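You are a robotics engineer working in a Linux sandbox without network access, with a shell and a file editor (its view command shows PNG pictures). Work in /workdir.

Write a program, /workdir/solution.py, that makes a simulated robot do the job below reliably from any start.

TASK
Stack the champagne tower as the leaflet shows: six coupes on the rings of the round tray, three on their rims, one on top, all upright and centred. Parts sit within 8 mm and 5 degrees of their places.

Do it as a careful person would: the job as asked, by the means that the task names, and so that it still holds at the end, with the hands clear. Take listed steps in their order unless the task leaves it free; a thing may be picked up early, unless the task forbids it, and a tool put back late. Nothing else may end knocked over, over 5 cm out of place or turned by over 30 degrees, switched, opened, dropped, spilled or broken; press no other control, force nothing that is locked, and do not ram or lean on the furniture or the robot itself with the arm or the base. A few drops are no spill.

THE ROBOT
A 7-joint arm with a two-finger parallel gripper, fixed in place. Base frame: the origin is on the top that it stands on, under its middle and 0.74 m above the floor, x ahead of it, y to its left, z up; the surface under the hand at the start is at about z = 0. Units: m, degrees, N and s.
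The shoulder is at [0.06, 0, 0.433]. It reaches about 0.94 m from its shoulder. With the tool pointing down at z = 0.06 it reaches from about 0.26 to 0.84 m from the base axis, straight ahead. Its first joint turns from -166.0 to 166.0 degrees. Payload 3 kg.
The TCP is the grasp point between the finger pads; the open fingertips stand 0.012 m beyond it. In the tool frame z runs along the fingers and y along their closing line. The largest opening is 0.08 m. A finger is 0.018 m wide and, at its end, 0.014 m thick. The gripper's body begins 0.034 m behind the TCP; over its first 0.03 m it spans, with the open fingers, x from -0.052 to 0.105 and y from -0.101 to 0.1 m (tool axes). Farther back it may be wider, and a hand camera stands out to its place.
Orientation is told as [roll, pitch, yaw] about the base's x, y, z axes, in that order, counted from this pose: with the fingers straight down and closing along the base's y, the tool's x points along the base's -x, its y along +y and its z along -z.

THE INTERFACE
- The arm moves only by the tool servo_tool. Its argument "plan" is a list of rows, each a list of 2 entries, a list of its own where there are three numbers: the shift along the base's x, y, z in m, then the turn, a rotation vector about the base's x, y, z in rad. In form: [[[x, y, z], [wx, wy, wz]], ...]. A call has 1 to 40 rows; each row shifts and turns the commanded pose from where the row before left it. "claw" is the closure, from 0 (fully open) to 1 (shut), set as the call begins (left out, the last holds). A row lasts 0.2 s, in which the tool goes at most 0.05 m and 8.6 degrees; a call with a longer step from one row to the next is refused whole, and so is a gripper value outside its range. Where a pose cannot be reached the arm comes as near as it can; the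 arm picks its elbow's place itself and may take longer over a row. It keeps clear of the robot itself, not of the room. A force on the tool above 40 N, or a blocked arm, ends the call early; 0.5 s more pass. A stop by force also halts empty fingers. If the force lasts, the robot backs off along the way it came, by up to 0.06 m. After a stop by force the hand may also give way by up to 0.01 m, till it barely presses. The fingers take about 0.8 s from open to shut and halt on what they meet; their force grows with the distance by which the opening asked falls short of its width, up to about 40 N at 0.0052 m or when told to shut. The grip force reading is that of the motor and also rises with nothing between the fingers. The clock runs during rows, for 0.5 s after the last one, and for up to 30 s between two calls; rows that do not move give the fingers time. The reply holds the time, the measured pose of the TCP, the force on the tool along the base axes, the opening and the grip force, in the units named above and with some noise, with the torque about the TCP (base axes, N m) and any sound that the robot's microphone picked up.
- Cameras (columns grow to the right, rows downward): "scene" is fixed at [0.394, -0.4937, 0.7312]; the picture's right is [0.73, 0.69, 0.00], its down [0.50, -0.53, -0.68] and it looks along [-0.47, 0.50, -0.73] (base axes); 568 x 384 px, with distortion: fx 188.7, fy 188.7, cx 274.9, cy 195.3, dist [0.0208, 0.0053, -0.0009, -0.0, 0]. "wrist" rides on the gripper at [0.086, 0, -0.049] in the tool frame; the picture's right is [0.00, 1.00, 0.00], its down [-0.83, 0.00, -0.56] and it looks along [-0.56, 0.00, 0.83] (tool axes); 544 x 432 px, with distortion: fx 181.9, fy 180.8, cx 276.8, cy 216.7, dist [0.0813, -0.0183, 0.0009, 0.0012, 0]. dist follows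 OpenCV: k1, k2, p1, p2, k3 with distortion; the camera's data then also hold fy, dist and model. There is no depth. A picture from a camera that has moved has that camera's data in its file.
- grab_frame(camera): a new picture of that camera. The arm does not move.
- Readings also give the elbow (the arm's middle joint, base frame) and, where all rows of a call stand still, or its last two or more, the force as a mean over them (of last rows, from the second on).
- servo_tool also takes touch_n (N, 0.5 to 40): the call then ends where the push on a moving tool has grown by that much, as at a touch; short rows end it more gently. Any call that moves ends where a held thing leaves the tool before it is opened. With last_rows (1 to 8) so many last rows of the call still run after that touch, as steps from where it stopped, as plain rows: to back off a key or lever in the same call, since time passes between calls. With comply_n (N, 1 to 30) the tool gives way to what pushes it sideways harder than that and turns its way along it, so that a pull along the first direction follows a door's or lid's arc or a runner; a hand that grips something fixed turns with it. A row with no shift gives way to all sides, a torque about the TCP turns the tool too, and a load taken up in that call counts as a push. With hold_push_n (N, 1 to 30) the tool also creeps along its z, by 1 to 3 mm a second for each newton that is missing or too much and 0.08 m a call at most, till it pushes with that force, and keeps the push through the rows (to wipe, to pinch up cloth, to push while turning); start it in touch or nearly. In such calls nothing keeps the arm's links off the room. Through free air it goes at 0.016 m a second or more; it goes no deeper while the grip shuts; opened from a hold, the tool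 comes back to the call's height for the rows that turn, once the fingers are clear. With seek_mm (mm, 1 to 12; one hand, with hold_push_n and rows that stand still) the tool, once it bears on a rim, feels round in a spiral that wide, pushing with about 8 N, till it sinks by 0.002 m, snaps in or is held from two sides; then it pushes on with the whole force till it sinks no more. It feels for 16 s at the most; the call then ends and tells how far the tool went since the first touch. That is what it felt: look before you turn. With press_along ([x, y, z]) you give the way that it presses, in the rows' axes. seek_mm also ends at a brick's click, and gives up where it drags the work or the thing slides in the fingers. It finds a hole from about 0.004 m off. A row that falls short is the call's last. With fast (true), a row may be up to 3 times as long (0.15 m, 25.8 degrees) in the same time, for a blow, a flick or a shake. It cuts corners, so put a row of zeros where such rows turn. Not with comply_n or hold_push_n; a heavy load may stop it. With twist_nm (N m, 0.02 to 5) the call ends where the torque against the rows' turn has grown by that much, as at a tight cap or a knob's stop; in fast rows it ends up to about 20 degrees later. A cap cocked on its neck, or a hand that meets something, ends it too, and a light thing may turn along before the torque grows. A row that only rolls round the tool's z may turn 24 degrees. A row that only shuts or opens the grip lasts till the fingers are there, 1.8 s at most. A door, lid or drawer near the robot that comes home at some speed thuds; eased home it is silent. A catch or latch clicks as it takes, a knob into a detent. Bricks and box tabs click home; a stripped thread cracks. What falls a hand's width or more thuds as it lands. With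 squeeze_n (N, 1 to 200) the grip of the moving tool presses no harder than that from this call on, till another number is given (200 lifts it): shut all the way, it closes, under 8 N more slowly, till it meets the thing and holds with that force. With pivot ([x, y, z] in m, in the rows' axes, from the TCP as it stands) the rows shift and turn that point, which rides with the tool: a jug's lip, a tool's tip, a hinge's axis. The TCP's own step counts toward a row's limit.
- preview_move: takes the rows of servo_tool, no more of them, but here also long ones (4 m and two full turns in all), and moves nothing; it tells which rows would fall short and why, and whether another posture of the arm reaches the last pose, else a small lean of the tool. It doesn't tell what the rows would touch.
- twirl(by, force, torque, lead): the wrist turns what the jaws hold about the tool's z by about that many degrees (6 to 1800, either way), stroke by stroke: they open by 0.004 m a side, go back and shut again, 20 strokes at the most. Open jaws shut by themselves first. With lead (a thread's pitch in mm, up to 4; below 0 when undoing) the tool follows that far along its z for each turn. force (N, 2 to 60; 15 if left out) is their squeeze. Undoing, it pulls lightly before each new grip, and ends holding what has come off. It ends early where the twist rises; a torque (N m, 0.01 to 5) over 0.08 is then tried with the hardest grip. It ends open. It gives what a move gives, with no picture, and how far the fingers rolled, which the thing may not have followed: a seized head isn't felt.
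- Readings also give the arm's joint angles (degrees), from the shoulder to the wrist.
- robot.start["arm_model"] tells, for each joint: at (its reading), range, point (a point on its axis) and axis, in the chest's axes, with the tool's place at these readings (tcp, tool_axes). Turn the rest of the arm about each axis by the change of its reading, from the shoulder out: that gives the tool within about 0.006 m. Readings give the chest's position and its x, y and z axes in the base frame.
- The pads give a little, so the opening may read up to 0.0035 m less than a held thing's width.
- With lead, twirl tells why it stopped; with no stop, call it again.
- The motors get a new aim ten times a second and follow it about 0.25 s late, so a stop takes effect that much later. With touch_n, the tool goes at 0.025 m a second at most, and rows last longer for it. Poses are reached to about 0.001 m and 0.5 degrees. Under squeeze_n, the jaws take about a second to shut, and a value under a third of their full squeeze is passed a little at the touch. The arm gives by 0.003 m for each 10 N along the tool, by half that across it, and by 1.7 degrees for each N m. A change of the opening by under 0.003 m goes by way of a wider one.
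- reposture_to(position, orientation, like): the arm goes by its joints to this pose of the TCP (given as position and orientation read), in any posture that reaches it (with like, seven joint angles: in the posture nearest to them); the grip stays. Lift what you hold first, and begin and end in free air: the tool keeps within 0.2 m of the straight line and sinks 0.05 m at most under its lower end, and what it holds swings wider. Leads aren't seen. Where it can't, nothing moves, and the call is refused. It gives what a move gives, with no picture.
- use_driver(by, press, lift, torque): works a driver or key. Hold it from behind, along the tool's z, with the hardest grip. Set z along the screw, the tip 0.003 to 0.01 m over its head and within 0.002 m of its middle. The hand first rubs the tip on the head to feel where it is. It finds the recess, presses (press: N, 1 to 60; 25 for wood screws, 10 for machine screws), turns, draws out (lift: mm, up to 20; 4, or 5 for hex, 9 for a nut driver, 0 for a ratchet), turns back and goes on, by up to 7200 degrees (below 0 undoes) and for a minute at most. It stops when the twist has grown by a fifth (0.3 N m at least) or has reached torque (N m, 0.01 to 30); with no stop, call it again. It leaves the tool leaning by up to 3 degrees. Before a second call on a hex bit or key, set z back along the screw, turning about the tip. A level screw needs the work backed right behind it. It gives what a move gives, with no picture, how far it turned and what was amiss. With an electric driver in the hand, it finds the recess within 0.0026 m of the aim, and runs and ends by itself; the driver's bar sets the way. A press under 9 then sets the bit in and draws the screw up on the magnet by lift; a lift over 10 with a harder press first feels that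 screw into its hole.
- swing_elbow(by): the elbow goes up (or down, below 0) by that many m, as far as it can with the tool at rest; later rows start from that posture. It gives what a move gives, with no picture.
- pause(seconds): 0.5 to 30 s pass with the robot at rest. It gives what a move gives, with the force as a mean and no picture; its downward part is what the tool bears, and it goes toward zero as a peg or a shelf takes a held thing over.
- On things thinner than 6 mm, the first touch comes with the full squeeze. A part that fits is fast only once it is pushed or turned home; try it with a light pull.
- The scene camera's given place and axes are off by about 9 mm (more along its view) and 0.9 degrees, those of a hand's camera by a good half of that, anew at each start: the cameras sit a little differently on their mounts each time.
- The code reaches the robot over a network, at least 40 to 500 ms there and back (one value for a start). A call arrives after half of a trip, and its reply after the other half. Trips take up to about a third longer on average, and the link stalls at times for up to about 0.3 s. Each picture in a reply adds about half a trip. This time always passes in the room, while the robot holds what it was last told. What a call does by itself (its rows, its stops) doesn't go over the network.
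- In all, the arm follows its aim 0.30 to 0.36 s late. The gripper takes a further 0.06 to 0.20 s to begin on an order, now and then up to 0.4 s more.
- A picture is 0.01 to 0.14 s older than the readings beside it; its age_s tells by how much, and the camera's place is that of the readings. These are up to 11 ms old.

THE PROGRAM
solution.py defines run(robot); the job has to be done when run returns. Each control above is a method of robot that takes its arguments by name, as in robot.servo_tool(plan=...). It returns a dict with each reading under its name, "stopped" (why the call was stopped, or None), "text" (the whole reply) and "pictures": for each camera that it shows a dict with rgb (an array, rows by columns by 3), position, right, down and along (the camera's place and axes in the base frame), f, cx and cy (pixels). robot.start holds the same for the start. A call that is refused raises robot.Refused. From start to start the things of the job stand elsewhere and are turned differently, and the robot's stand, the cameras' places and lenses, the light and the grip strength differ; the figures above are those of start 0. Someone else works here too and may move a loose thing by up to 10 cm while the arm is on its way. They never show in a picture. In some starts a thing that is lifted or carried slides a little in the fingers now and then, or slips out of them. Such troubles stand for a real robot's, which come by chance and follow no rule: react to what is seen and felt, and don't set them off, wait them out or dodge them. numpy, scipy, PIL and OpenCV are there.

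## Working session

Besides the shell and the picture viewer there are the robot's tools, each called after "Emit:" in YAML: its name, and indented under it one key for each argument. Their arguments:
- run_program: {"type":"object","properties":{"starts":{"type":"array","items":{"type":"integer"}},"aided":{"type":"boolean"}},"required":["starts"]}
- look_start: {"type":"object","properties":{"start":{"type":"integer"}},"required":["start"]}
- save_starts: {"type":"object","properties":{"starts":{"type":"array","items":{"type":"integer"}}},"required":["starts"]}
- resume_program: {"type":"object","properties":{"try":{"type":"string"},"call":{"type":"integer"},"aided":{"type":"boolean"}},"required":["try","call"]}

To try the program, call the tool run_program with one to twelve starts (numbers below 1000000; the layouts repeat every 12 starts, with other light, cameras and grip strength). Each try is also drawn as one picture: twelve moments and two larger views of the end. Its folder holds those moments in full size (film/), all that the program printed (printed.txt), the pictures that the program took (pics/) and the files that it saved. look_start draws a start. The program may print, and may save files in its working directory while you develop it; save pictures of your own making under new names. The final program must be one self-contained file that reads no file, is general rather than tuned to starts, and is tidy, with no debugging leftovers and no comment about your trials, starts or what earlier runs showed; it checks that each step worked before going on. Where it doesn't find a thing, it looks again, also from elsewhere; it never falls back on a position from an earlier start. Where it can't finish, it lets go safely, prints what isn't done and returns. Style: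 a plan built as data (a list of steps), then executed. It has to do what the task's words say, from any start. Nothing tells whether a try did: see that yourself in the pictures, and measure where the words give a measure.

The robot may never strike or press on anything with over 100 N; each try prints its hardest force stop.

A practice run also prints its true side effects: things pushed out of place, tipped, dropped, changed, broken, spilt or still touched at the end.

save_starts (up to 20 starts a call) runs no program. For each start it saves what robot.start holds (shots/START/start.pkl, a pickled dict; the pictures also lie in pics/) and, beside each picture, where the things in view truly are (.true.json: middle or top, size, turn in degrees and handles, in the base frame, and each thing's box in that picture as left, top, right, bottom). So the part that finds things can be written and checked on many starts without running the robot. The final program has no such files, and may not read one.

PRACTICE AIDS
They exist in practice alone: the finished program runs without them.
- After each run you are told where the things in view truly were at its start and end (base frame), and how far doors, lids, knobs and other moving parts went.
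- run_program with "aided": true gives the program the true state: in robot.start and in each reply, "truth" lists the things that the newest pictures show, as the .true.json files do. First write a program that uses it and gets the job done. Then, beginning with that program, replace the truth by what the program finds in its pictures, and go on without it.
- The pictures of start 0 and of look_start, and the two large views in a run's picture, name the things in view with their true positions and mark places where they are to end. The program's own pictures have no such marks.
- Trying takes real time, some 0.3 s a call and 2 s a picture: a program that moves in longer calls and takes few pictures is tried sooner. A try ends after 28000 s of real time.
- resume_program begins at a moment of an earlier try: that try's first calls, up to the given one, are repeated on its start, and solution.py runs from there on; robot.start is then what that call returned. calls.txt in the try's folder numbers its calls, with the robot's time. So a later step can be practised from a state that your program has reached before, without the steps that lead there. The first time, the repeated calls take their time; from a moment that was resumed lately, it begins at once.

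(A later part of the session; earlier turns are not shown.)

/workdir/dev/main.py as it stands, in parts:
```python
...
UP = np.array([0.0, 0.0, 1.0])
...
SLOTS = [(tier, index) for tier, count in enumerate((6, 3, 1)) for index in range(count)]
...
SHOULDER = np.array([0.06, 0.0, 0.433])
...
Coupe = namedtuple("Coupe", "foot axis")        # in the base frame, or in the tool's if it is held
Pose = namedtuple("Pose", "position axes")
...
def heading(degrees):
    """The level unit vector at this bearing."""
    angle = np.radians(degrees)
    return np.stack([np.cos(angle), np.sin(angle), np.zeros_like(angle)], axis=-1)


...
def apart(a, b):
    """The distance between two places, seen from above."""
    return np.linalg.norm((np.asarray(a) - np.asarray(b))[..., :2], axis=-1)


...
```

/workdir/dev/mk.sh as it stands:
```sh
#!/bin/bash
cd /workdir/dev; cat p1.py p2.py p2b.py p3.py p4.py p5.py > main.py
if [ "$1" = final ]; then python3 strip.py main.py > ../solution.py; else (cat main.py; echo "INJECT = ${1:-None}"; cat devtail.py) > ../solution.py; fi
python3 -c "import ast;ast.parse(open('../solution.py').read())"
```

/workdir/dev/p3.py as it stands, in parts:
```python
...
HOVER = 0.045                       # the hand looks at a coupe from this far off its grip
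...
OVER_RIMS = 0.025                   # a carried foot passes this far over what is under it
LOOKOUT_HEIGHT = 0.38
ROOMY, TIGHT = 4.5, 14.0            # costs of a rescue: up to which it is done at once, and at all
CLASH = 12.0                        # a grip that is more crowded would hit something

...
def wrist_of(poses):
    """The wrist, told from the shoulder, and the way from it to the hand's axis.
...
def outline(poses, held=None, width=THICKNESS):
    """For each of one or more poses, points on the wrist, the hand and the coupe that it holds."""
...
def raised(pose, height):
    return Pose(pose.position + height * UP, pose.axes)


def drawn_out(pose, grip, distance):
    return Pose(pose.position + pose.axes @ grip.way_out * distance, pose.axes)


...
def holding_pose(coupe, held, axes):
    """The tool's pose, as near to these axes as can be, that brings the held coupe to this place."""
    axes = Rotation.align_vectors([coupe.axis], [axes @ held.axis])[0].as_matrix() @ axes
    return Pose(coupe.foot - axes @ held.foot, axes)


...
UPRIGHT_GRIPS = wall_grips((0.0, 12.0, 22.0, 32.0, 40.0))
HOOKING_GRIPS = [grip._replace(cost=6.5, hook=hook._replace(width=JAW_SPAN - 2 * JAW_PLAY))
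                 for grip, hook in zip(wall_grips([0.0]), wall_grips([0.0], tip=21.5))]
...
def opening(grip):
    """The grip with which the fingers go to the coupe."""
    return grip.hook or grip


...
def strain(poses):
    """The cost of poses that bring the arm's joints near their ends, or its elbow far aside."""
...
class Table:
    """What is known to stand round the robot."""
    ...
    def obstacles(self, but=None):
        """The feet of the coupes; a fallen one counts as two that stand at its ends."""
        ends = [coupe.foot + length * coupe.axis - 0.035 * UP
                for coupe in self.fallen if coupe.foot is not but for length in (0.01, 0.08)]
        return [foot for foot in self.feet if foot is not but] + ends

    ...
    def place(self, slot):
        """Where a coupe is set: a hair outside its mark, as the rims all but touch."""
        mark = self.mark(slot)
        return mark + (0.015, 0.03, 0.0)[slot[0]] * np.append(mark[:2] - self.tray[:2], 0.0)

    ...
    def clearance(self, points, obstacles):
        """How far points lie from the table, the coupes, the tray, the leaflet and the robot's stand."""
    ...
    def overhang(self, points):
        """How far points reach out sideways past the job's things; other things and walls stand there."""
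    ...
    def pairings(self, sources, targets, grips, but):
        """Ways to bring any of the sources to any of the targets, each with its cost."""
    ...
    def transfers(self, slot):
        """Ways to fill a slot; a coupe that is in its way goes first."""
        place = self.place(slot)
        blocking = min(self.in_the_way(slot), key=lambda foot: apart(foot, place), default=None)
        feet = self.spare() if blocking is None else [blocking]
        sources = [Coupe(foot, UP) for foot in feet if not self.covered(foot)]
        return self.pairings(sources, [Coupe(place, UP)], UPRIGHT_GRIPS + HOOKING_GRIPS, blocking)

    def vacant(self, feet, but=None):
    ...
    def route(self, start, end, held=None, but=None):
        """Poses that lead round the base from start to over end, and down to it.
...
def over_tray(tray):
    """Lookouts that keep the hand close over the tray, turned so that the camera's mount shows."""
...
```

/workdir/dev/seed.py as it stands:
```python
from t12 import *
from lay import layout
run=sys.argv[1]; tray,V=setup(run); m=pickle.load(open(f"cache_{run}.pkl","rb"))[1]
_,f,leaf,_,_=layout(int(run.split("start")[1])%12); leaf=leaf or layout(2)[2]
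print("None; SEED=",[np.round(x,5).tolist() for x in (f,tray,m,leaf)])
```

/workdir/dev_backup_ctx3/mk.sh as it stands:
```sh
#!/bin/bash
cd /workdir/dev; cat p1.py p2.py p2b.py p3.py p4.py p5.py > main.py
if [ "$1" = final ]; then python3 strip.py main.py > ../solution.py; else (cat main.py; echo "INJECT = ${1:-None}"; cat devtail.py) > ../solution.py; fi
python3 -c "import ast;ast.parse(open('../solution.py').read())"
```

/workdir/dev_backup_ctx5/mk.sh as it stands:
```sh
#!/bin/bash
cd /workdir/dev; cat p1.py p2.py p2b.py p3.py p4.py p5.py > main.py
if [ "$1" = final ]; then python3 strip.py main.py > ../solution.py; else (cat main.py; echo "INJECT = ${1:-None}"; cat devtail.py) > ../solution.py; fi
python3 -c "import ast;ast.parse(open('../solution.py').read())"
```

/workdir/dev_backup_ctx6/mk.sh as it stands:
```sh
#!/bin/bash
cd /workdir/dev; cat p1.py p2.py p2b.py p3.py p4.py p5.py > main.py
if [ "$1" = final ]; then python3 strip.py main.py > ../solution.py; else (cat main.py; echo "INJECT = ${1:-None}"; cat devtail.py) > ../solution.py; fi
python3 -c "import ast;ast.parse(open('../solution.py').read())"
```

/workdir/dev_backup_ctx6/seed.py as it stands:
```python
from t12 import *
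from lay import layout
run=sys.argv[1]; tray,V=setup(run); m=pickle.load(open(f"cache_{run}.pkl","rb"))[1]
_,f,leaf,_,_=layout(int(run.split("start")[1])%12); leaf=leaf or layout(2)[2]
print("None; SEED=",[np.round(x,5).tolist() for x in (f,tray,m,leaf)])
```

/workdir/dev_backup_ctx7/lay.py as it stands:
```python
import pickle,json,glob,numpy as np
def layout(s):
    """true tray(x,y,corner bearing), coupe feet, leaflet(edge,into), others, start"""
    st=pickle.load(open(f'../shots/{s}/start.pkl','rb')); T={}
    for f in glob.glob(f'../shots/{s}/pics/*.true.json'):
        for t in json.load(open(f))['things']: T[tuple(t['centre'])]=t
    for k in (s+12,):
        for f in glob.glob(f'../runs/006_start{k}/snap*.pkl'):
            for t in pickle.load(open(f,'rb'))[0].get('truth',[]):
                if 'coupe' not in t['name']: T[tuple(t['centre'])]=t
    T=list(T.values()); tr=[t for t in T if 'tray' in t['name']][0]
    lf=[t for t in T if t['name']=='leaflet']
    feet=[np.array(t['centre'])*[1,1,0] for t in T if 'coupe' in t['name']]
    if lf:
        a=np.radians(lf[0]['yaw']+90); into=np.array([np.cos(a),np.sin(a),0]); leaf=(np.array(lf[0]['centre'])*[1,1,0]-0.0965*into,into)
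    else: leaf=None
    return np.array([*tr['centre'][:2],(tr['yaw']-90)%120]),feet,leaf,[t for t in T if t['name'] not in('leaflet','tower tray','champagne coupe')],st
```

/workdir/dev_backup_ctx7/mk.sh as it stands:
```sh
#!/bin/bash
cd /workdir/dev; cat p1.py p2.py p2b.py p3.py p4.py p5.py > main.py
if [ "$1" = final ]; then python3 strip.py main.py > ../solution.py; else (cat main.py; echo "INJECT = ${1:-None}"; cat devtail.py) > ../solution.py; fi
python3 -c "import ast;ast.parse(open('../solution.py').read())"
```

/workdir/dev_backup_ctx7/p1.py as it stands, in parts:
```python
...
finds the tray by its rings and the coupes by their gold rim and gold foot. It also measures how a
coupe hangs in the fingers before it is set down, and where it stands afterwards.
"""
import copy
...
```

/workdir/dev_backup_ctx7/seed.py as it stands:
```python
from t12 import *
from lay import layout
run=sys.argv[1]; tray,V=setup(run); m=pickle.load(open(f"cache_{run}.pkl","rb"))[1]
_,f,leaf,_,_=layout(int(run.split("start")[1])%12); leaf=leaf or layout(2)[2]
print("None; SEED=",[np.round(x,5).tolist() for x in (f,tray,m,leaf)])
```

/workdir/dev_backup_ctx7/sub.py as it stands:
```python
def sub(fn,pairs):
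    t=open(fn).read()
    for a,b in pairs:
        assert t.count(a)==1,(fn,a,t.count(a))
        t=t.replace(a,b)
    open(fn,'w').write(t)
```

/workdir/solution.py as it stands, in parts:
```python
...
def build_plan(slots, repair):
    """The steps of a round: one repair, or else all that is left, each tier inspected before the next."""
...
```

```bash
cd /workdir; for s in 1 3; do grep -E "CHOOSE| pinch | hold |SETBACK|TEXT" runs/035_start$s/log.txt | awk '/CHOOSE/{n=0; print substr($0,1,130); next} /hold/{n++; if(n>1) next} {print substr($0,1,170)}' | sed 's/ \+/ /g'; done
```

```text
#12 CHOOSE (0 -2.222 [ 0.5553 -0.0954 0. ] [ 0.4763 -0.2125 0.005 ] -3 [ 0.5 -4.3 0.1 -31.5 0. -33.2] [ 0.5 -24.6 0.1 -10. 0. -57.
#14 TEXT swing_elbow out of reach, approached as far as the arm can: row 1 (0.612 -0.022 0.1157) 0.0797 (-12.7 43.7 18 105.1 -41 62.9 69.2)
#21 pinch [0.0007 0.0001 0.0003] 0.0045 35.3 (1.4 -0.1 0.2)
#23 hold [ 0.5675 -0.0802 0.084 ] tilt 21.43 slid [-1.0703 -1.4388] moved 2.41 0.8892 0.0045
#35 CHOOSE (0 -1.782 [ 0.233 -0.1611 0. ] [ 0.4337 -0.2863 0.005 ] -3 [ 0.3 -28.5 0.1 -31.5 0. -31.5] [ 0.5 -35.3 0.1 -10. 0. -62.
#40 pinch [0.0007 0.0001 0.0004] 0.0049 35 (-0.4 -0.8 1.1)
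#42 hold [ 0.2516 -0.1509 0.0832] tilt 21.73 slid [-0.6714 -1.6651] moved 2.194 0.9292 0.0049
#45 TEXT servo_tool stopped in row 8: the held thing left the tool; the commanded pose is now the measured one (0.3382 -0.1605 0.2081) 0.0002 (-33.6 -0.4 10.6 157.1 -26 
#45 SETBACK stopped in row 8: the held thing left the tool; the commanded pose is now the measured one (0.3382 -0.1605 0.2081) 0.0002
#56 CHOOSE (0 -2.156 [ 0.3422 -0.1467 0. ] [ 0.4337 -0.2863 0.005 ] -3 [ 0.3 -38.2 0.1 31.5 -0. 30.7] [ 0.5 -42.1 0.1 10. 0. -2.9]
#58 TEXT swing_elbow out of reach, approached as far as the arm can: row 1 (0.3283 -0.2368 0.1152) 0.0796 (-21.9 25.2 -24.1 143.5 50 47.4 -84.1)
#62 pinch [-0.0011 -0.0006 0. ] 0.0049 34.8 (0.3 1 1)
#64 hold [ 0.3396 -0.1659 0.0842] tilt 21.65 slid [-1.3266 -1.0177] moved 2.215 0.9075 0.0049
#77 CHOOSE (0 -1.892 [ 0.2335 -0.4261 0. ] [ 0.3911 -0.3602 0.005 ] -3 [ 0.5 -60.3 0.1 -31.5 0. -29.7] [ 0.5 -44.3 0.1 -10. 0. -45
#79 TEXT swing_elbow out of reach, approached as far as the arm can: row 1 (0.3253 -0.4261 0.1157) 0.08 (-31.2 37.3 -20.1 119.8 -16 46.6 53.3)
#80 SETBACK the coupe is no longer where it was (0.3253 -0.4261 0.1157) 0.08
#91 CHOOSE (0 -1.799 [ 0.2284 -0.3052 0. ] [ 0.3911 -0.3602 0.005 ] -3 [ 0.4 -58.5 0.1 31.5 0. 103.5] [ 0.5 -51.8 0.1 10. 0. -8.2]
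#99 pinch [-0.001 -0.0006 0.0004] 0.0046 35.3 (0.1 -0.3 -0.3)
#101 hold [ 0.2429 -0.3182 0.0836] tilt 21.21 slid [-0.6343 -1.0305] moved 1.232 0.9067 0.0045
#117 CHOOSE (0 -1.718 [ 0.6873 -0.4161 0. ] [ 0.519 -0.2863 0.005 ] -3 [ 0.7 -36.7 0.1 31.5 0. -53.3] [ 0.6 -35.7 0.1 10. 0. 20.7]
#125 pinch [-0. 0.0001 -0.0001] 0.0049 35.3 (0.4 0.4 -0.1)
#127 hold [ 0.6665 -0.4164 0.0842] tilt 21.56 slid [-1.4242 -1.0816] moved 1.886 0.9175 0.0049
#144 CHOOSE (0 -1.363 [ 0.0925 -0.2606 0. ] [ 0.4763 -0.3602 0.005 ] -3 [ 0.3 -69.5 0.1 -31.5 0. -28. ] [ 0.6 -38.4 0.1 -10. 0. -5
#146 TEXT swing_elbow out of reach, approached as far as the arm can: row 1 (0.1853 -0.2721 0.1151) 0.08 (-51.8 18.2 -6 154.8 -39.7 35.1 77.9)
#151 pinch [-0.0003 -0.0002 0.0004] 0.0049 35.1 (0.6 0.2 -0.4)
#153 hold [ 0.1121 -0.2635 0.0837] tilt 21.75 slid [-0.9912 -1.4337] moved 1.659 0.9175 0.0049
#171 CHOOSE (0 -1.643 [ 0.7512 -0.2061 0. ] [ 0.5616 -0.3602 0.005 ] -3 [ 0.7 -12.6 0.1 -31.5 0. 42.6] [ 0.6 -32.1 0.1 -10. 0. 2.1
#177 pinch [0. 0.0005 0.0002] 0.0047 35.4 (0.6 -0.4 0.5)
#179 hold [ 0.7398 -0.1896 0.0832] tilt 22.18 slid [-0.5 -2. ] moved 1.817 0.8517 0.0047
#201 CHOOSE (0 -2.023 [ 0.6873 -0.3095 0. ] [ 0.4763 -0.261 0.095 ] -3 [ 0.7 -20.7 0.1 -31.5 0. -9.3] [ 0.5 -27.6 0.2 -10. 0. 5.1]
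#207 pinch [0.0006 0.0005 0.0001] 0.0047 35.4 (0.3 -0.7 1.4)
#209 hold [ 0.6961 -0.292 0.0837] tilt 21.83 slid [-0.6441 -1.677 ] moved 2.078 0.8517 0.0047
#220 TEXT swing_elbow out of reach, approached as far as the arm can: row 1 (0.493 -0.2199 0.2256) 0.022 (-61 13.4 34.2 138.9 -32.7 33.5 22.7)
#222 CHOOSE (0 -1.262 [ 0.822 -0.4221 0. ] [ 0.4331 -0.3359 0.095 ] -3 [ 0.8 -26.5 0.1 -31.5 0. 56.5] [ 0.5 -39.2 0.2 -10. 0. -50.
#227 pinch [ 0.0008 -0.0013 0.0007] 0.0047 35 (-0.8 0.4 0.5)
#229 hold [ 0.8104 -0.4045 0.0835] tilt 21.28 slid [-0.8 -2.1] moved 1.094 0.8583 0.0047
#244 TEXT swing_elbow out of reach, approached as far as the arm can: row 1 (0.4771 -0.3353 0.225) 0.0218 (-59.3 21.2 22.2 123.7 -20.4 46.4 67.4)
#246 CHOOSE (0 -1.092 [ 0.1507 -0.4563 0. ] [ 0.5196 -0.3359 0.095 ] -3 [ 0.5 -70.4 0.1 -31.5 0. -12.1] [ 0.6 -33. 0.2 -10. 0. -34
#251 pinch [ 0.0006 -0.0009 0.0002] 0.0045 35.2 (-0.5 -0.3 1.1)
#253 hold [ 0.1711 -0.4535 0.0834] tilt 21.62 slid [-0.7662 -1.5592] moved 2.177 0.9183 0.0045
#266 TEXT swing_elbow out of reach, approached as far as the arm can: row 1 (0.5612 -0.3178 0.2254) 0.0215 (-34.2 26.5 3.8 113.4 -14.5 46.3 47.1)
#276 CHOOSE (0 -1.636 [ 0.082 -0.3914 0. ] [ 0.4763 -0.311 0.185 ] -3 [ 0.4 -77.3 0.1 -31.5 0. -20.2] [ 0.5 -32.5 0.3 -10. 0. 2.5]
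#282 pinch [ 0.0004 -0.0006 0.0006] 0.004 34.8 (-0.9 -1.5 1.5)
#284 hold [ 0.103 -0.3944 0.083 ] tilt 21.32 slid [-0.3862 -1.7978] moved 2.252 0.9233 0.0039
#5 TEXT swing_elbow out of reach, approached as far as the arm can: row 1 (0.5359 0.2368 0.381) 0.08 (-12.2 8.7 35.8 115.6 8.5 69.8 43.5)
#8 TEXT swing_elbow out of reach, approached as far as the arm can: row 1 (0.6202 0.1117 0.3771) 0.08 (-2.7 22.5 16.4 94.2 -5.2 88.2 3.8)
#14 CHOOSE (0 -2.137 [ 0.3862 -0.0486 0. ] [0.4984 0.0921 0.005 ] -3 [ 0.4 1.8 0.1 -31.5 0. -31.8] [ 0.4 16.7 0.1 -10. 0. 5.8]) 70
#16 TEXT swing_elbow out of reach, approached as far as the arm can: row 1 (0.4311 0.0298 0.1148) 0.08 (2.4 24.2 8 141.8 -40.2 43.8 77.1)
#23 pinch [ 0.0011 0.0012 -0.0003] 0.0048 33.1 (-0.9 -1.5 3)
#25 hold [ 0.3983 -0.0286 0.082 ] tilt 21.7 slid [-0.2565 -1.9585] moved 2.816 0.9175 0.0048
#37 CHOOSE (0 -2.019 [0.6275 0.3253 0. ] [0.4785 0.175 0.005 ] -3 [ 0.7 35.7 0.1 -31.5 0. -13.2] [ 0.4 27.4 0.1 -10. 0. 10.1]) 648
#42 pinch [-0.0011 0.0001 0.0014] 0.004 33.3 (0.9 -0.7 1.8)
#44 hold [0.6187 0.3437 0.0804] tilt 21.44 slid [ 1.7 -2.1] moved 1.766 0.7375 0.004
#60 CHOOSE (0 -1.948 [ 0.461 -0.1167 0. ] [0.5183 0.0091 0.005 ] -3 [ 0.4 -8. 0.1 -31.5 0. -29.5] [ 0.5 3.8 0.1 -10. 0. -56.3]) 57
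#66 pinch [ 0.0006 -0.001 -0.0008] 0.0046 33.1 (-0.8 0.3 -0.1)
#68 hold [ 0.4739 -0.1003 0.0849] tilt 22.04 slid [-0.5501 -1.9779] moved 1.188 0.935 0.0046
#82 CHOOSE (0 -1.838 [0.711 0.2589 0. ] [0.5603 0.1507 0.005 ] -3 [ 0.7 25.9 0.1 -31.5 -0. 41.6] [ 0.5 20.8 0.1 -10. 0. -13.3]) 50
#88 pinch [-0.0005 -0.001 0.0017] 0.0038 33.1 (0.2 -0.7 0.2)
#90 hold [0.6897 0.2677 0.0816] tilt 21.97 slid [ 1.4 -2.2] moved 1.068 0.8742 0.0038
#107 CHOOSE (0 -1.481 [0.7807 0.1941 0. ] [0.5802 0.0678 0.005 ] -3 [ 0.7 19.1 0.1 -31.5 0. 40.9] [ 0.6 9.8 0.1 -10. 0. -54.8]) 43
#115 pinch [ 0.0002 -0.0007 0.0013] 0.0047 33.3 (0.5 0.4 -0.2)
#117 hold [0.7638 0.2041 0.0829] tilt 21.66 slid [ 0.7 -2. ] moved 0.8069 0.8967 0.0047
#133 CHOOSE (0 -1.782 [0.7093 0.4275 0. ] [0.642 0.1265 0.005 ] -3 [ 0.7 36.4 0.1 -31.5 0. 53.6] [ 0.6 15.2 0.1 -10. 0. -37.7]) 36
#139 pinch [ 0. -0.0006 0.0012] 0.0049 33.2 (0.9 -0.6 -0.2)
#141 hold [0.6879 0.4274 0.0834] tilt 21.76 slid [ 0.9 -2.5] moved 1.586 0.9075 0.0049
#166 CHOOSE (0 -1.969 [0.2568 0.0482 0. ] [0.5119 0.1398 0.095 ] -3 [ 0.2 26.6 0.1 -31.5 0. -49.1] [ 0.5 21.8 0.2 -10. 0. 0.7]) 28
#168 TEXT swing_elbow out of reach, approached as far as the arm can: row 1 (0.2933 0.13 0.1159) 0.0801 (6.7 18.8 24.3 156.4 -40.3 41.2 93)
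#175 pinch [-0.0021 0.0012 0.0003] 0.0045 32.8 (0.1 0.6 1.4)
#177 hold [0.264 0.0673 0.0821] tilt 21.66 slid [ 0.7 -2.3] moved 1.838 0.8725 0.0045
#188 TEXT swing_elbow out of reach, approached as far as the arm can: row 1 (0.495 0.1823 0.2245) 0.0218 (-3.1 11.3 26.7 140.2 -27.5 35 24)
#190 CHOOSE (0 -1.516 [ 0.2544 -0.116 0. ] [0.5321 0.0556 0.095 ] -3 [ 0.3 -16.5 0.1 -31.5 0. -36. ] [ 0.5 9.4 0.2 -10. 0. -54.4])
#197 pinch [ 0.0001 -0.001 0.0002] 0.0036 33 (-0.2 -0.9 1.5)
#199 hold [ 0.2703 -0.1033 0.0823] tilt 21.33 slid [ 0.1222 -1.7569] moved 1.161 0.8958 0.0036
#214 TEXT swing_elbow out of reach, approached as far as the arm can: row 1 (0.5647 0.0871 0.2312) 0.0225 (-11.8 17.2 23 128.7 -18.9 44.9 70.3)
#216 CHOOSE (0 -1.794 [0.8358 0.3312 0. ] [0.5949 0.1152 0.095 ] -3 [ 0.8 25.7 0.1 -31.5 0. 56.8] [ 0.6 15.3 0.2 -10. 0. -37.8]) 1
#222 pinch [-0.0007 0.0009 0.0018] 0.0046 32.7 (-0.1 0.4 -0.8)
#224 hold [0.8154 0.3323 0.082 ] tilt 22.05 slid [ 1.5 -2.4] moved 1.86 0.8733 0.0046
#237 TEXT swing_elbow out of reach, approached as far as the arm can: row 1 (0.612 0.1577 0.2283) 0.0219 (0.5 24.9 17.8 116.9 -21.9 47.1 55.8)
#247 CHOOSE (0 -1.577 [ 0.3791 -0.2336 0. ] [0.5463 0.1035 0.185 ] -3 [ 0.4 -26.3 0.1 -31.5 0. -11.2] [ 0.5 16.4 0.3 -10. 0. 6.1])
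#255 pinch [ 0.0007 -0.0004 -0.0003] 0.0045 32.9 (0.2 -0.7 2.1)
#257 hold [ 0.3924 -0.2164 0.0827] tilt 21.62 slid [-0.5 -2.1] moved 1.654 0.9067 0.0044
#268 TEXT swing_elbow out of reach, approached as far as the arm can: row 1 (0.5282 0.1427 0.3147) 0.0217 (-6.8 -0.2 26 137.9 -14.6 42.8 7.4)
```

```bash
cd /workdir/dev; S="$(python3 seed.py 034_start301)"; echo "$S" | cut -c1-600; ./mk.sh "$S"; tail -c 300 ../solution.py
```

```text
None; SEED= [[[0.555, -0.096, 0.0], [0.686, -0.31, 0.0], [0.686, -0.416, 0.0], [0.749, -0.207, 0.0], [0.819, -0.422, 0.0], [0.233, -0.161, 0.0], [0.229, -0.305, 0.0], [0.234, -0.426, 0.0], [0.092, -0.261, 0.0], [0.082, -0.391, 0.0]], [0.47619, -0.31153, 89.99479], [2.8541, -2.44736, -1.19719, 0.21844, 0.05919, 0.03744], [[0.46, -0.4855, 0.0], [-0.0, -1.0, 0.0]]]
    Job.survey = _surv2
    _insp = Job.inspect
    def _insp2(self, slot):
        if not hasattr(self, "stage"): raise Setback("injection begins")
        _insp(self, slot)
    Job.inspect = _insp2

if INJECT and 300 in INJECT:
    HOOKING_GRIPS[:] = [g._replace(cost=-3.0) for g in HOOKING_GRIPS]
```

Emit:
resume_program:
  try: "034_start301"
  call: 243
  aided: false

```text
start 301: the program ran to its end; ended at 467 s after 47 calls; force stops 0; side effects: none; picture: runs/036_start301/film.png
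truly, at the start (base frame, m): tower tray middle [0.476, -0.311, 0.008], turned -180.0 degrees; champagne coupe middle [0.555, -0.096, 0.045], turned -157.0 degrees; champagne coupe middle [0.686, -0.31, 0.045], turned -174.0 degrees; champagne coupe middle [0.686, -0.416, 0.045], turned -178.0 degrees; champagne coupe middle [0.749, -0.207, 0.045], turned 173.0 degrees; champagne coupe middle [0.819, -0.422, 0.045], turned -167.0 degrees; champagne coupe middle [0.233, -0.161, 0.045], turned 162.0 degrees; champagne coupe middle [0.229, -0.305, 0.045], turned -170.0 degrees; champagne coupe middle [0.234, -0.426, 0.045], turned -177.0 degrees; champagne coupe middle [0.092, -0.261, 0.045], turned 148.0 degrees; champagne coupe middle [0.082, -0.391, 0.045], turned -169.0 degrees
truly, at the end (base frame, m): tower tray middle [0.476, -0.311, 0.008], turned -180.0 degrees; champagne coupe middle [0.475, -0.214, 0.05], turned -173.0 degrees; champagne coupe middle [0.477, -0.36, 0.05], turned 106.0 degrees; champagne coupe middle [0.562, -0.361, 0.05], turned 114.0 degrees; champagne coupe middle [0.476, -0.313, 0.23], turned 126.0 degrees; champagne coupe middle [0.519, -0.336, 0.14], turned 153.0 degrees; champagne coupe middle [0.39, -0.36, 0.05], turned 150.0 degrees; champagne coupe middle [0.433, -0.286, 0.05], turned -162.0 degrees; champagne coupe middle [0.432, -0.337, 0.14], turned 80.0 degrees; champagne coupe middle [0.476, -0.261, 0.14], turned -92.0 degrees; leaflet middle [0.46, -0.582, 0.133], turned 180.0 degrees
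The tower stands.
```

```bash
cd /workdir; cut -c1-210 runs/036_start301/log.txt
```

```text
#2  PIC wrist t 376.9 (0.3103 -0.4215 0.3794) (-0.1 23.9 -89.2) 0.0224 q (-48 6 -15 116 11 79 20)
#4  PIC wrist t 381 (0.5 -0.4758 0.3796) (0 -0.1 12.8) 0.0224 q (-48 19 1 99 0 60 -59)
#6  PIC wrist t 384.8 (0.3361 -0.3017 0.3803) (0.1 0 -77.1) 0.0224 q (-49 -20 1 148 0 52 28)
#8  PIC wrist t 386.9 (0.3912 -0.3604 0.38) (0.1 11.9 -107.1) 0.0224 q (-51 -3 0 129 11 61 50)
#8 count (0.95 0.87 0.83 0.82 0.81 0.75 0.73 0.67 0.61)
#8 fallen 0.2911 [ 0.4352 -0.3362 0.0407] 29.09 74.73
#10  PIC wrist t 401 (0.3131 -0.2108 0.3805) (-0.1 24.2 -39.6) 0.0224 q (-41 -19 1 144 0 79 0)
#12  PIC wrist t 403.9 (0.6325 -0.3004 0.3788) (0 0.1 2.5) 0.0224 q (-37 19 10 99 -4 60 -27)
#14  PIC wrist t 407.5 (0.4532 -0.1099 0.3806) (-0.1 0.2 -75.7) 0.0224 q (-30 -21 14 148 6 52 55)
#16  PIC wrist t 411.2 (0.6085 -0.1528 0.3799) (-0.3 0 14.4) 0.0224 q (-25 6 9 118 -1 55 -28)
#16 count (0.98 0.97 0.93 0.93 0.88 0.86 0.81 0.75 0.7 0.5)
#16 survey 10 ((2 0)) ([0.1 0.4] [-2. -0.3] [ 2.3 -1.8] [ 1. -1.5] [1.1 0.1] [-0.7 0.9] [0. 1.6] [-1.1 -1.7] [ 1.1 -0.5])
#17 CHOOSE (0 11.07 [ 0.8471 -0.4728 0. ] [ 0.4762 -0.3115 0.185 ] 6.5 [ 0.9 -29.3 0.1 -31.5 0. 66.8] [ 0.5 -32.6 0.3 -10. 0. 2.6]) 72
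#19  PIC wrist t 422.9 (0.7894 -0.3991 0.1164) (-31.3 -0.1 37.3) 0.0797 q (-26 69 -3 63 -29 20 -39)
#19 sight ([ 0.846 -0.4726 0. ] [0. 0. 1.]) [-0.0011 0.0002 0. ] 0.9242
#23 pinch [-0.0004 0.0004 0.0003] 0.0036 38.8 (0 -1.5 2)
#25  PIC wrist t 431.7 (0.8034 -0.417 0.1073) (-31.1 -0.1 37.9) 0.0036 q (-28 77 0 50 -26 25 -44)
#25 hold [ 0.8335 -0.4555 0.0829] tilt 20.85 slid [-0.3984 -1.2217] moved 2.244 0.8517 0.0036
#27  PIC wrist t 434.2 (0.6901 -0.3786 0.1077) (-20.4 -0.3 3.9) 0.0033 q (-23 56 -7 85 -22 29 -11)
#27 hold [ 0.6933 -0.4219 0.0743] tilt 10.13 slid [-0.0683 -1.317 ] moved 1.204 0.9025 0.0033
#29  PIC wrist t 438.5 (0.4975 -0.278 0.2962) (-9.8 -0.7 -29.5) 0.0033 q (-20 6 -9 133 -13 40 9)
#29 hold [ 0.4801 -0.3101 0.2554] tilt 0.5032 slid [-0.0644 -1.3487] moved 0.6567 0.8958 0.0033
#31  PIC wrist t 440.3 (0.495 -0.2784 0.2828) (-9.9 -0.7 -29.4) 0.0033 q (-20 7 -9 134 -13 38 9)
#31 hold [ 0.4774 -0.3108 0.2423] tilt 0.5863 slid [-0.3889 -0.9442] moved 0.2717 0.9125 0.0033
#34 touch stopped in row 12: the force on the tool changed by as much [ 0.0007 -0.0016 0.0005] (-0.6 0.3 1.3) 0.0033
#37  PIC wrist t 450 (0.4985 -0.2727 0.3153) (-10.3 -0.2 -30.1) 0.0222 q (-20 4 -9 132 -13 44 10)
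#37 stand [ 0.4762 -0.3115 0.185 ] [ 0.0004 -0.0017 0. ] 0.9125
#39  PIC wrist t 453.4 (0.331 -0.3082 0.3804) (-0.2 -0.3 -78.9) 0.0222 q (-31 -21 -16 148 -8 52 36)
#41  TEXT swing_elbow out of reach, approached as far as the arm can: row 1 (0.3816 -0.3686 0.3806) 0.0222 (-22.3 -7.3 -26.2 134.2 -4 52.2 -26.7)
#42  PIC wrist t 457.4 (0.3816 -0.3686 0.3806) (0 -0.3 -19.2) 0.0222 q (-22 -7 -26 134 -4 52 -26)
#44  TEXT swing_elbow out of reach, approached as far as the arm can: row 1 (0.3841 -0.3691 0.3801) 0.0222 (-27 2.1 -28.6 122.8 20.9 71.7 43.1)
#45  PIC wrist t 462.4 (0.3841 -0.3691 0.3801) (-0.1 24 -108.4) 0.0222 q (-27 2 -28 122 20 71 43)
#47  PIC wrist t 467.1 (0.4341 -0.4273 0.38) (-0.1 0.1 11.2) 0.0222 q (-28 6 -21 118 2 55 -62)
#47 count (1.06 0.91 0.87 0.85 0.82 0.76 0.76 0.7 0.7 0.57)
#47 survey 10 () ([0.5 1. ] [-1.5 0.3] [ 3.1 -0.8] [ 1.9 -0.6] [4.1 1.1] [-0.9 1.3] [-0.2 1.7] [-1.1 -1.2] [ 2.1 -0.3] [ 0.3 -1.1])
```

View /workdir/runs/036_start301/film.png

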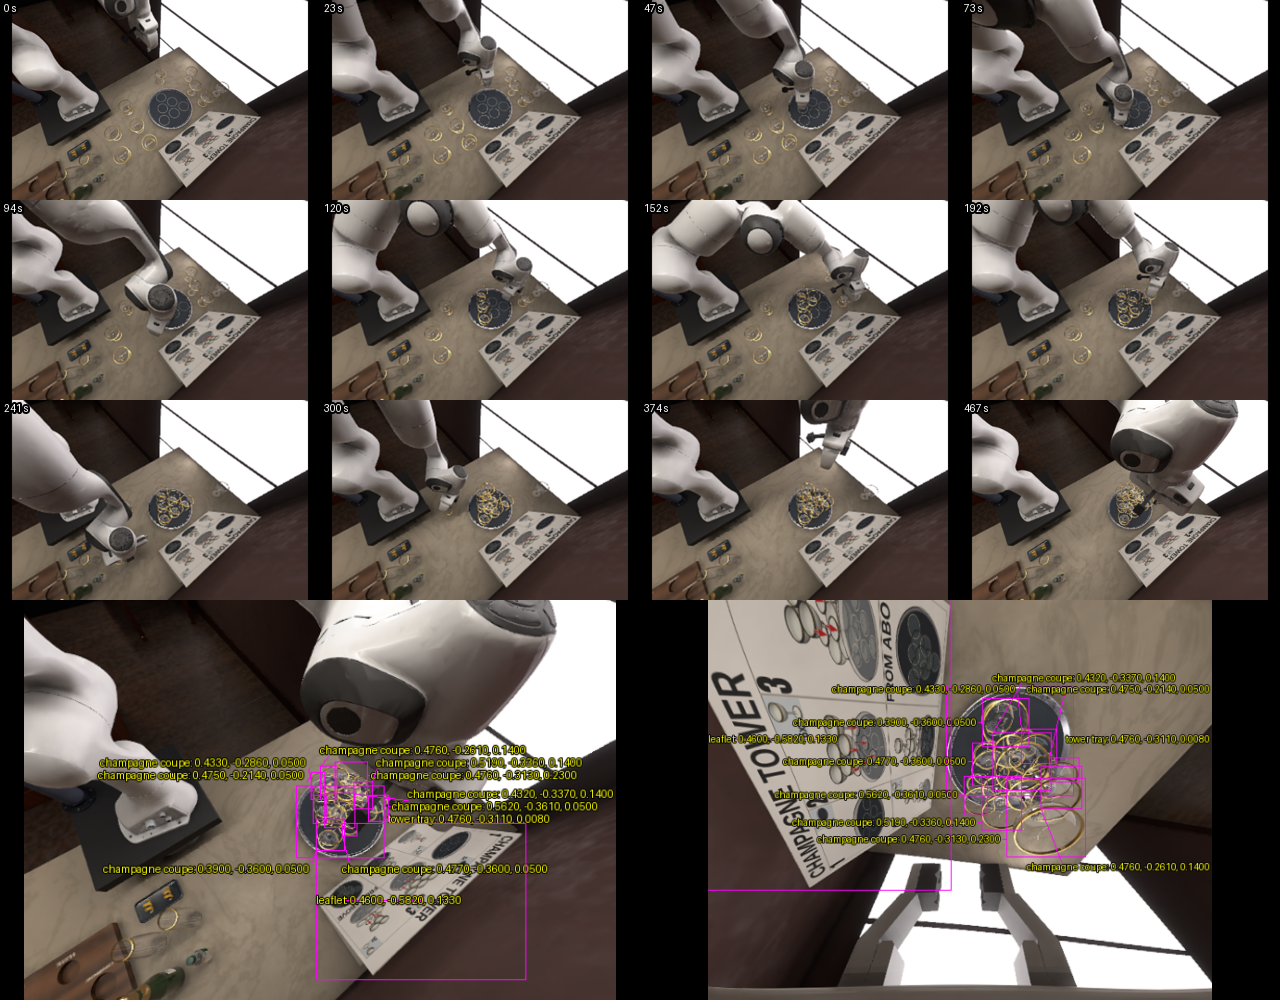

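```bash
cd /workdir/dev; python3 - <<'E'
from sub import sub
sub('p3.py',[
('''grip._replace(cost=6.5, hook=''','''grip._replace(cost=3.0, hook='''),
('''        return self.pairings(sources, [Coupe(place, UP)], UPRIGHT_GRIPS + HOOKING_GRIPS, blocking)
''','''        far = [source for source in sources if apart(source.foot, SHOULDER) > PINCH_REACH]
        return (self.pairings(sources, [Coupe(place, UP)], UPRIGHT_GRIPS, blocking)
                + self.pairings(far, [Coupe(place, UP)], HOOKING_GRIPS, blocking))
'''),
('''LOOKOUT_HEIGHT = 0.38
''','''LOOKOUT_HEIGHT = 0.38
PINCH_REACH = 0.875                 # a coupe that is farther from the shoulder may be hooked
''')])
E
./mk.sh final; python3 lint.py
cat > t42.py <<'E'
import main,time,sys
from main import *
from lay import layout
main.note=lambda *a:0
np.set_printoptions(precision=3,suppress=True,linewidth=170)
tot=bad=0
for s in map(int,sys.argv[1:]):
    tray,feet,leaf,oth,st=layout(s)
    if leaf is None: leaf=layout(2)[2]
    for k,f in enumerate(feet):
        for a in np.arange(0,360,30.0):
            for d in (0.06,0.1):
                g=f+d*heading(a)
                T=Table(); T.tray,T.leaflet=tray,leaf; T.ever_seen=list(feet)+[g]
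                pts=np.vstack([g+0.041*heading(np.arange(0,360,30.))+0.085*UP,g+0.031*heading(np.arange(0,360,30.))+0.012*UP])
                if T.clearance(pts,[]).min()<0.008: continue
                T.feet=[T.place(x) for x in SLOTS[:9]]+[g]; tot+=1
                O=sorted(T.transfers(SLOTS[9]),key=lambda o:o[0]); ok=None
                for c,t in O[:40]:
                    A=holding_pose(t.source,opening(t.grip).held,t.pick_axes);B=holding_pose(t.target,t.grip.held,t.put_axes)
                    sp=np.linalg.norm(wrist_of(A)[0])
                    if not 0.2<sp<0.718: continue
                    try:
                        T.route(over_tray(tray)[-1],drawn_out(A,t.grip,HOVER)); T.route(raised(A,.03),raised(B,OVER_RIMS),t.grip.held,t.source.foot)
                    except Setback: continue
                    ok=(c,t,A); break
                if ok is None: bad+=1; print(s,'NONE',g[:2],d,'dist %.3f'%apart(g,SHOULDER),len(O),flush=True)
                elif ok[0]>7 and not ok[1].grip.hook:
                    c,t,A=ok; P=Pose(A.position[None],A.axes[None]); pts=outline(P)
                    print(s,'cost %.1f'%c,g[:2],d,'dist %.3f'%apart(g,SHOULDER),'strain %.1f gap %.3f over %.3f'%(strain(P)[0],T.clearance(pts,T.obstacles(g)).min(),T.overhang(pts).max()),flush=True)
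print(tot,bad)
E
(timeout 560 python3 t42.py 0 1 3 > o1.txt &  timeout 560 python3 t42.py 7 6 8 > o2.txt; wait); cat o1.txt o2.txt
```

```text
unused def run
False False
1 NONE [ 0.919 -0.422] 0.1 dist 0.957 72
1 cost 9.7 [ 0.769 -0.509] 0.1 dist 0.873 strain 6.2 gap 0.009 over -0.079
1 NONE [ 0.869 -0.509] 0.1 dist 0.956 72
1 NONE [ 0.906 -0.472] 0.1 dist 0.968 72
3 NONE [0.935 0.33 ] 0.1 dist 0.935 72
3 NONE [0.922 0.38 ] 0.1 dist 0.942 72
586 5
6 NONE [ 0.946 -0.326] 0.1 dist 0.944 72
6 NONE [ 0.933 -0.376] 0.1 dist 0.950 72
8 NONE [0.977 0.244] 0.1 dist 0.949 72
8 NONE [0.964 0.294] 0.1 dist 0.950 72
593 4
```

```bash
cd /workdir/dev; ./mk.sh final; cp ../solution.py ../final_v3.py; diff ../final_v2.py ../final_v3.py
```

```text
497c497,499
< Grip = namedtuple("Grip", "held way_out cost width")    # the coupe, and the way off it, in the tool's frame
---
> # A grip tells the coupe, and the way off it, in the tool's frame. Its hook, if it has one, tells
> # how the open fingers meet a coupe that they tip into the grip as they shut.
> Grip = namedtuple("Grip", "held way_out cost width hook", defaults=[None])
504a507
> PINCH_REACH = 0.875                 # a coupe that is farther from the shoulder may be hooked
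594,596c597,600
< def wall_grips(leans):
<     slant = turn(np.radians([0.0, WALL_SLANT, 0.0]))
<     rim = np.array([WALL_RADIUS, 0.0, COUPE_HEIGHT])
---
> def wall_grips(leans, tip=0.0):
>     """Grips over the rim; or over where it comes to be if the coupe tips on the edge of its foot (degrees)."""
>     tipped, slant = turn(np.radians([[0.0, tip, 0.0], [0.0, tip + WALL_SLANT, 0.0]]))
>     rim = [FOOT_RADIUS, 0.0, 0.0] + tipped @ [WALL_RADIUS - FOOT_RADIUS, 0.0, COUPE_HEIGHT]
600a605,606
> HOOKING_GRIPS = [grip._replace(cost=3.0, hook=hook._replace(width=JAW_SPAN - 2 * JAW_PLAY))
>                  for grip, hook in zip(wall_grips([0.0]), wall_grips([0.0], tip=21.5))]
612a619,623
> def opening(grip):
>     """The grip with which the fingers go to the coupe."""
>     return grip.hook or grip
> 
> 
774c785
<                      for source in sources for cost, axes in self.easiest(source, grip, source.foot, 2)]
---
>                      for source in sources for cost, axes in self.easiest(source, opening(grip), source.foot, 2)]
787c798,800
<         return self.pairings(sources, [Coupe(place, UP)], UPRIGHT_GRIPS, blocking)
---
>         far = [source for source in sources if apart(source.foot, SHOULDER) > PINCH_REACH]
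>         return (self.pairings(sources, [Coupe(place, UP)], UPRIGHT_GRIPS, blocking)
>                 + self.pairings(far, [Coupe(place, UP)], HOOKING_GRIPS, blocking))
795,797c808,811
<     def refuge(self, pose, held, source):
<         """A free spot for a held coupe that is nearer than the place it came from, or None."""
<         foot = hanging(pose, held).foot
---
>     def refuge(self, pose, held, transfer):
>         """A free spot for a held coupe, or None if it had better go back to where it came from."""
>         foot, source = hanging(pose, held).foot, transfer.source
>         within = np.inf if transfer.grip.hook else apart(source.foot, foot) - 0.03
799c813
<         spots = spots[self.vacant(spots) & (apart(spots, foot) < apart(source.foot, foot) - 0.03)]
---
>         spots = spots[self.vacant(spots) & (apart(spots, foot) < within)]
1151c1165
<         return holding_pose(transfer.source, transfer.grip.held, transfer.pick_axes)
---
>         return holding_pose(transfer.source, opening(transfer.grip).held, transfer.pick_axes)
1188c1202
<         self.arm.move(self.table.route(self.arm.aim, hover), claw=ajar(grip))
---
>         self.arm.move(self.table.route(self.arm.aim, hover), claw=ajar(opening(grip)))
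1209c1223
<         self.held = held_in(self.arm.pose, self.transfer.source)
---
>         self.held = held_in(self.arm.pose, hanging(pick, self.transfer.grip.held))
1267c1281,1282
<         self.arm.jaws(ajar(self.transfer.grip))
---
>         grip = self.transfer.grip if self.held else opening(self.transfer.grip)
>         self.arm.jaws(ajar(grip))
1269c1284
<         self.arm.move([drawn_out(self.arm.aim, self.transfer.grip, HOVER)], 0.01)
---
>         self.arm.move([drawn_out(self.arm.aim, grip, HOVER)], 0.01)
1291c1306
<         spot = self.table.refuge(self.arm.aim, self.held, self.transfer.source)
---
>         spot = self.table.refuge(self.arm.aim, self.held, self.transfer)
```

```bash
cd /workdir/dev; python3 - <<'E'
from sub import sub
sub('p1.py',[('''coupe hangs in the fingers before it is set down, and where it stands afterwards.
''','''coupe hangs in the fingers before it is set down, and where it stands afterwards. After a setback
the table is looked over again and the plan is built anew; a coupe that has fallen is stood up.
''')])
E
./mk.sh final; python3 lint.py; cp ../solution.py ../final_v3.py; head -8 ../solution.py; cd ..; python3 -c "import solution; print(len(solution.build_plan(solution.SLOTS, False)))"; rm -rf __pycache__
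```

```text
unused def run
False False
"""Stacks a champagne tower: six coupes on the tray's rings, three on their rims, one on top.

A coupe is as wide as the open jaws, so it is pinched by the wall of its bowl. The hand camera
finds the tray by its rings and the coupes by their gold rim and gold foot. It also measures how a
coupe hangs in the fingers before it is set down, and where it stands afterwards. After a setback
the table is looked over again and the plan is built anew; a coupe that has fallen is stood up.
"""
import copy
103
```

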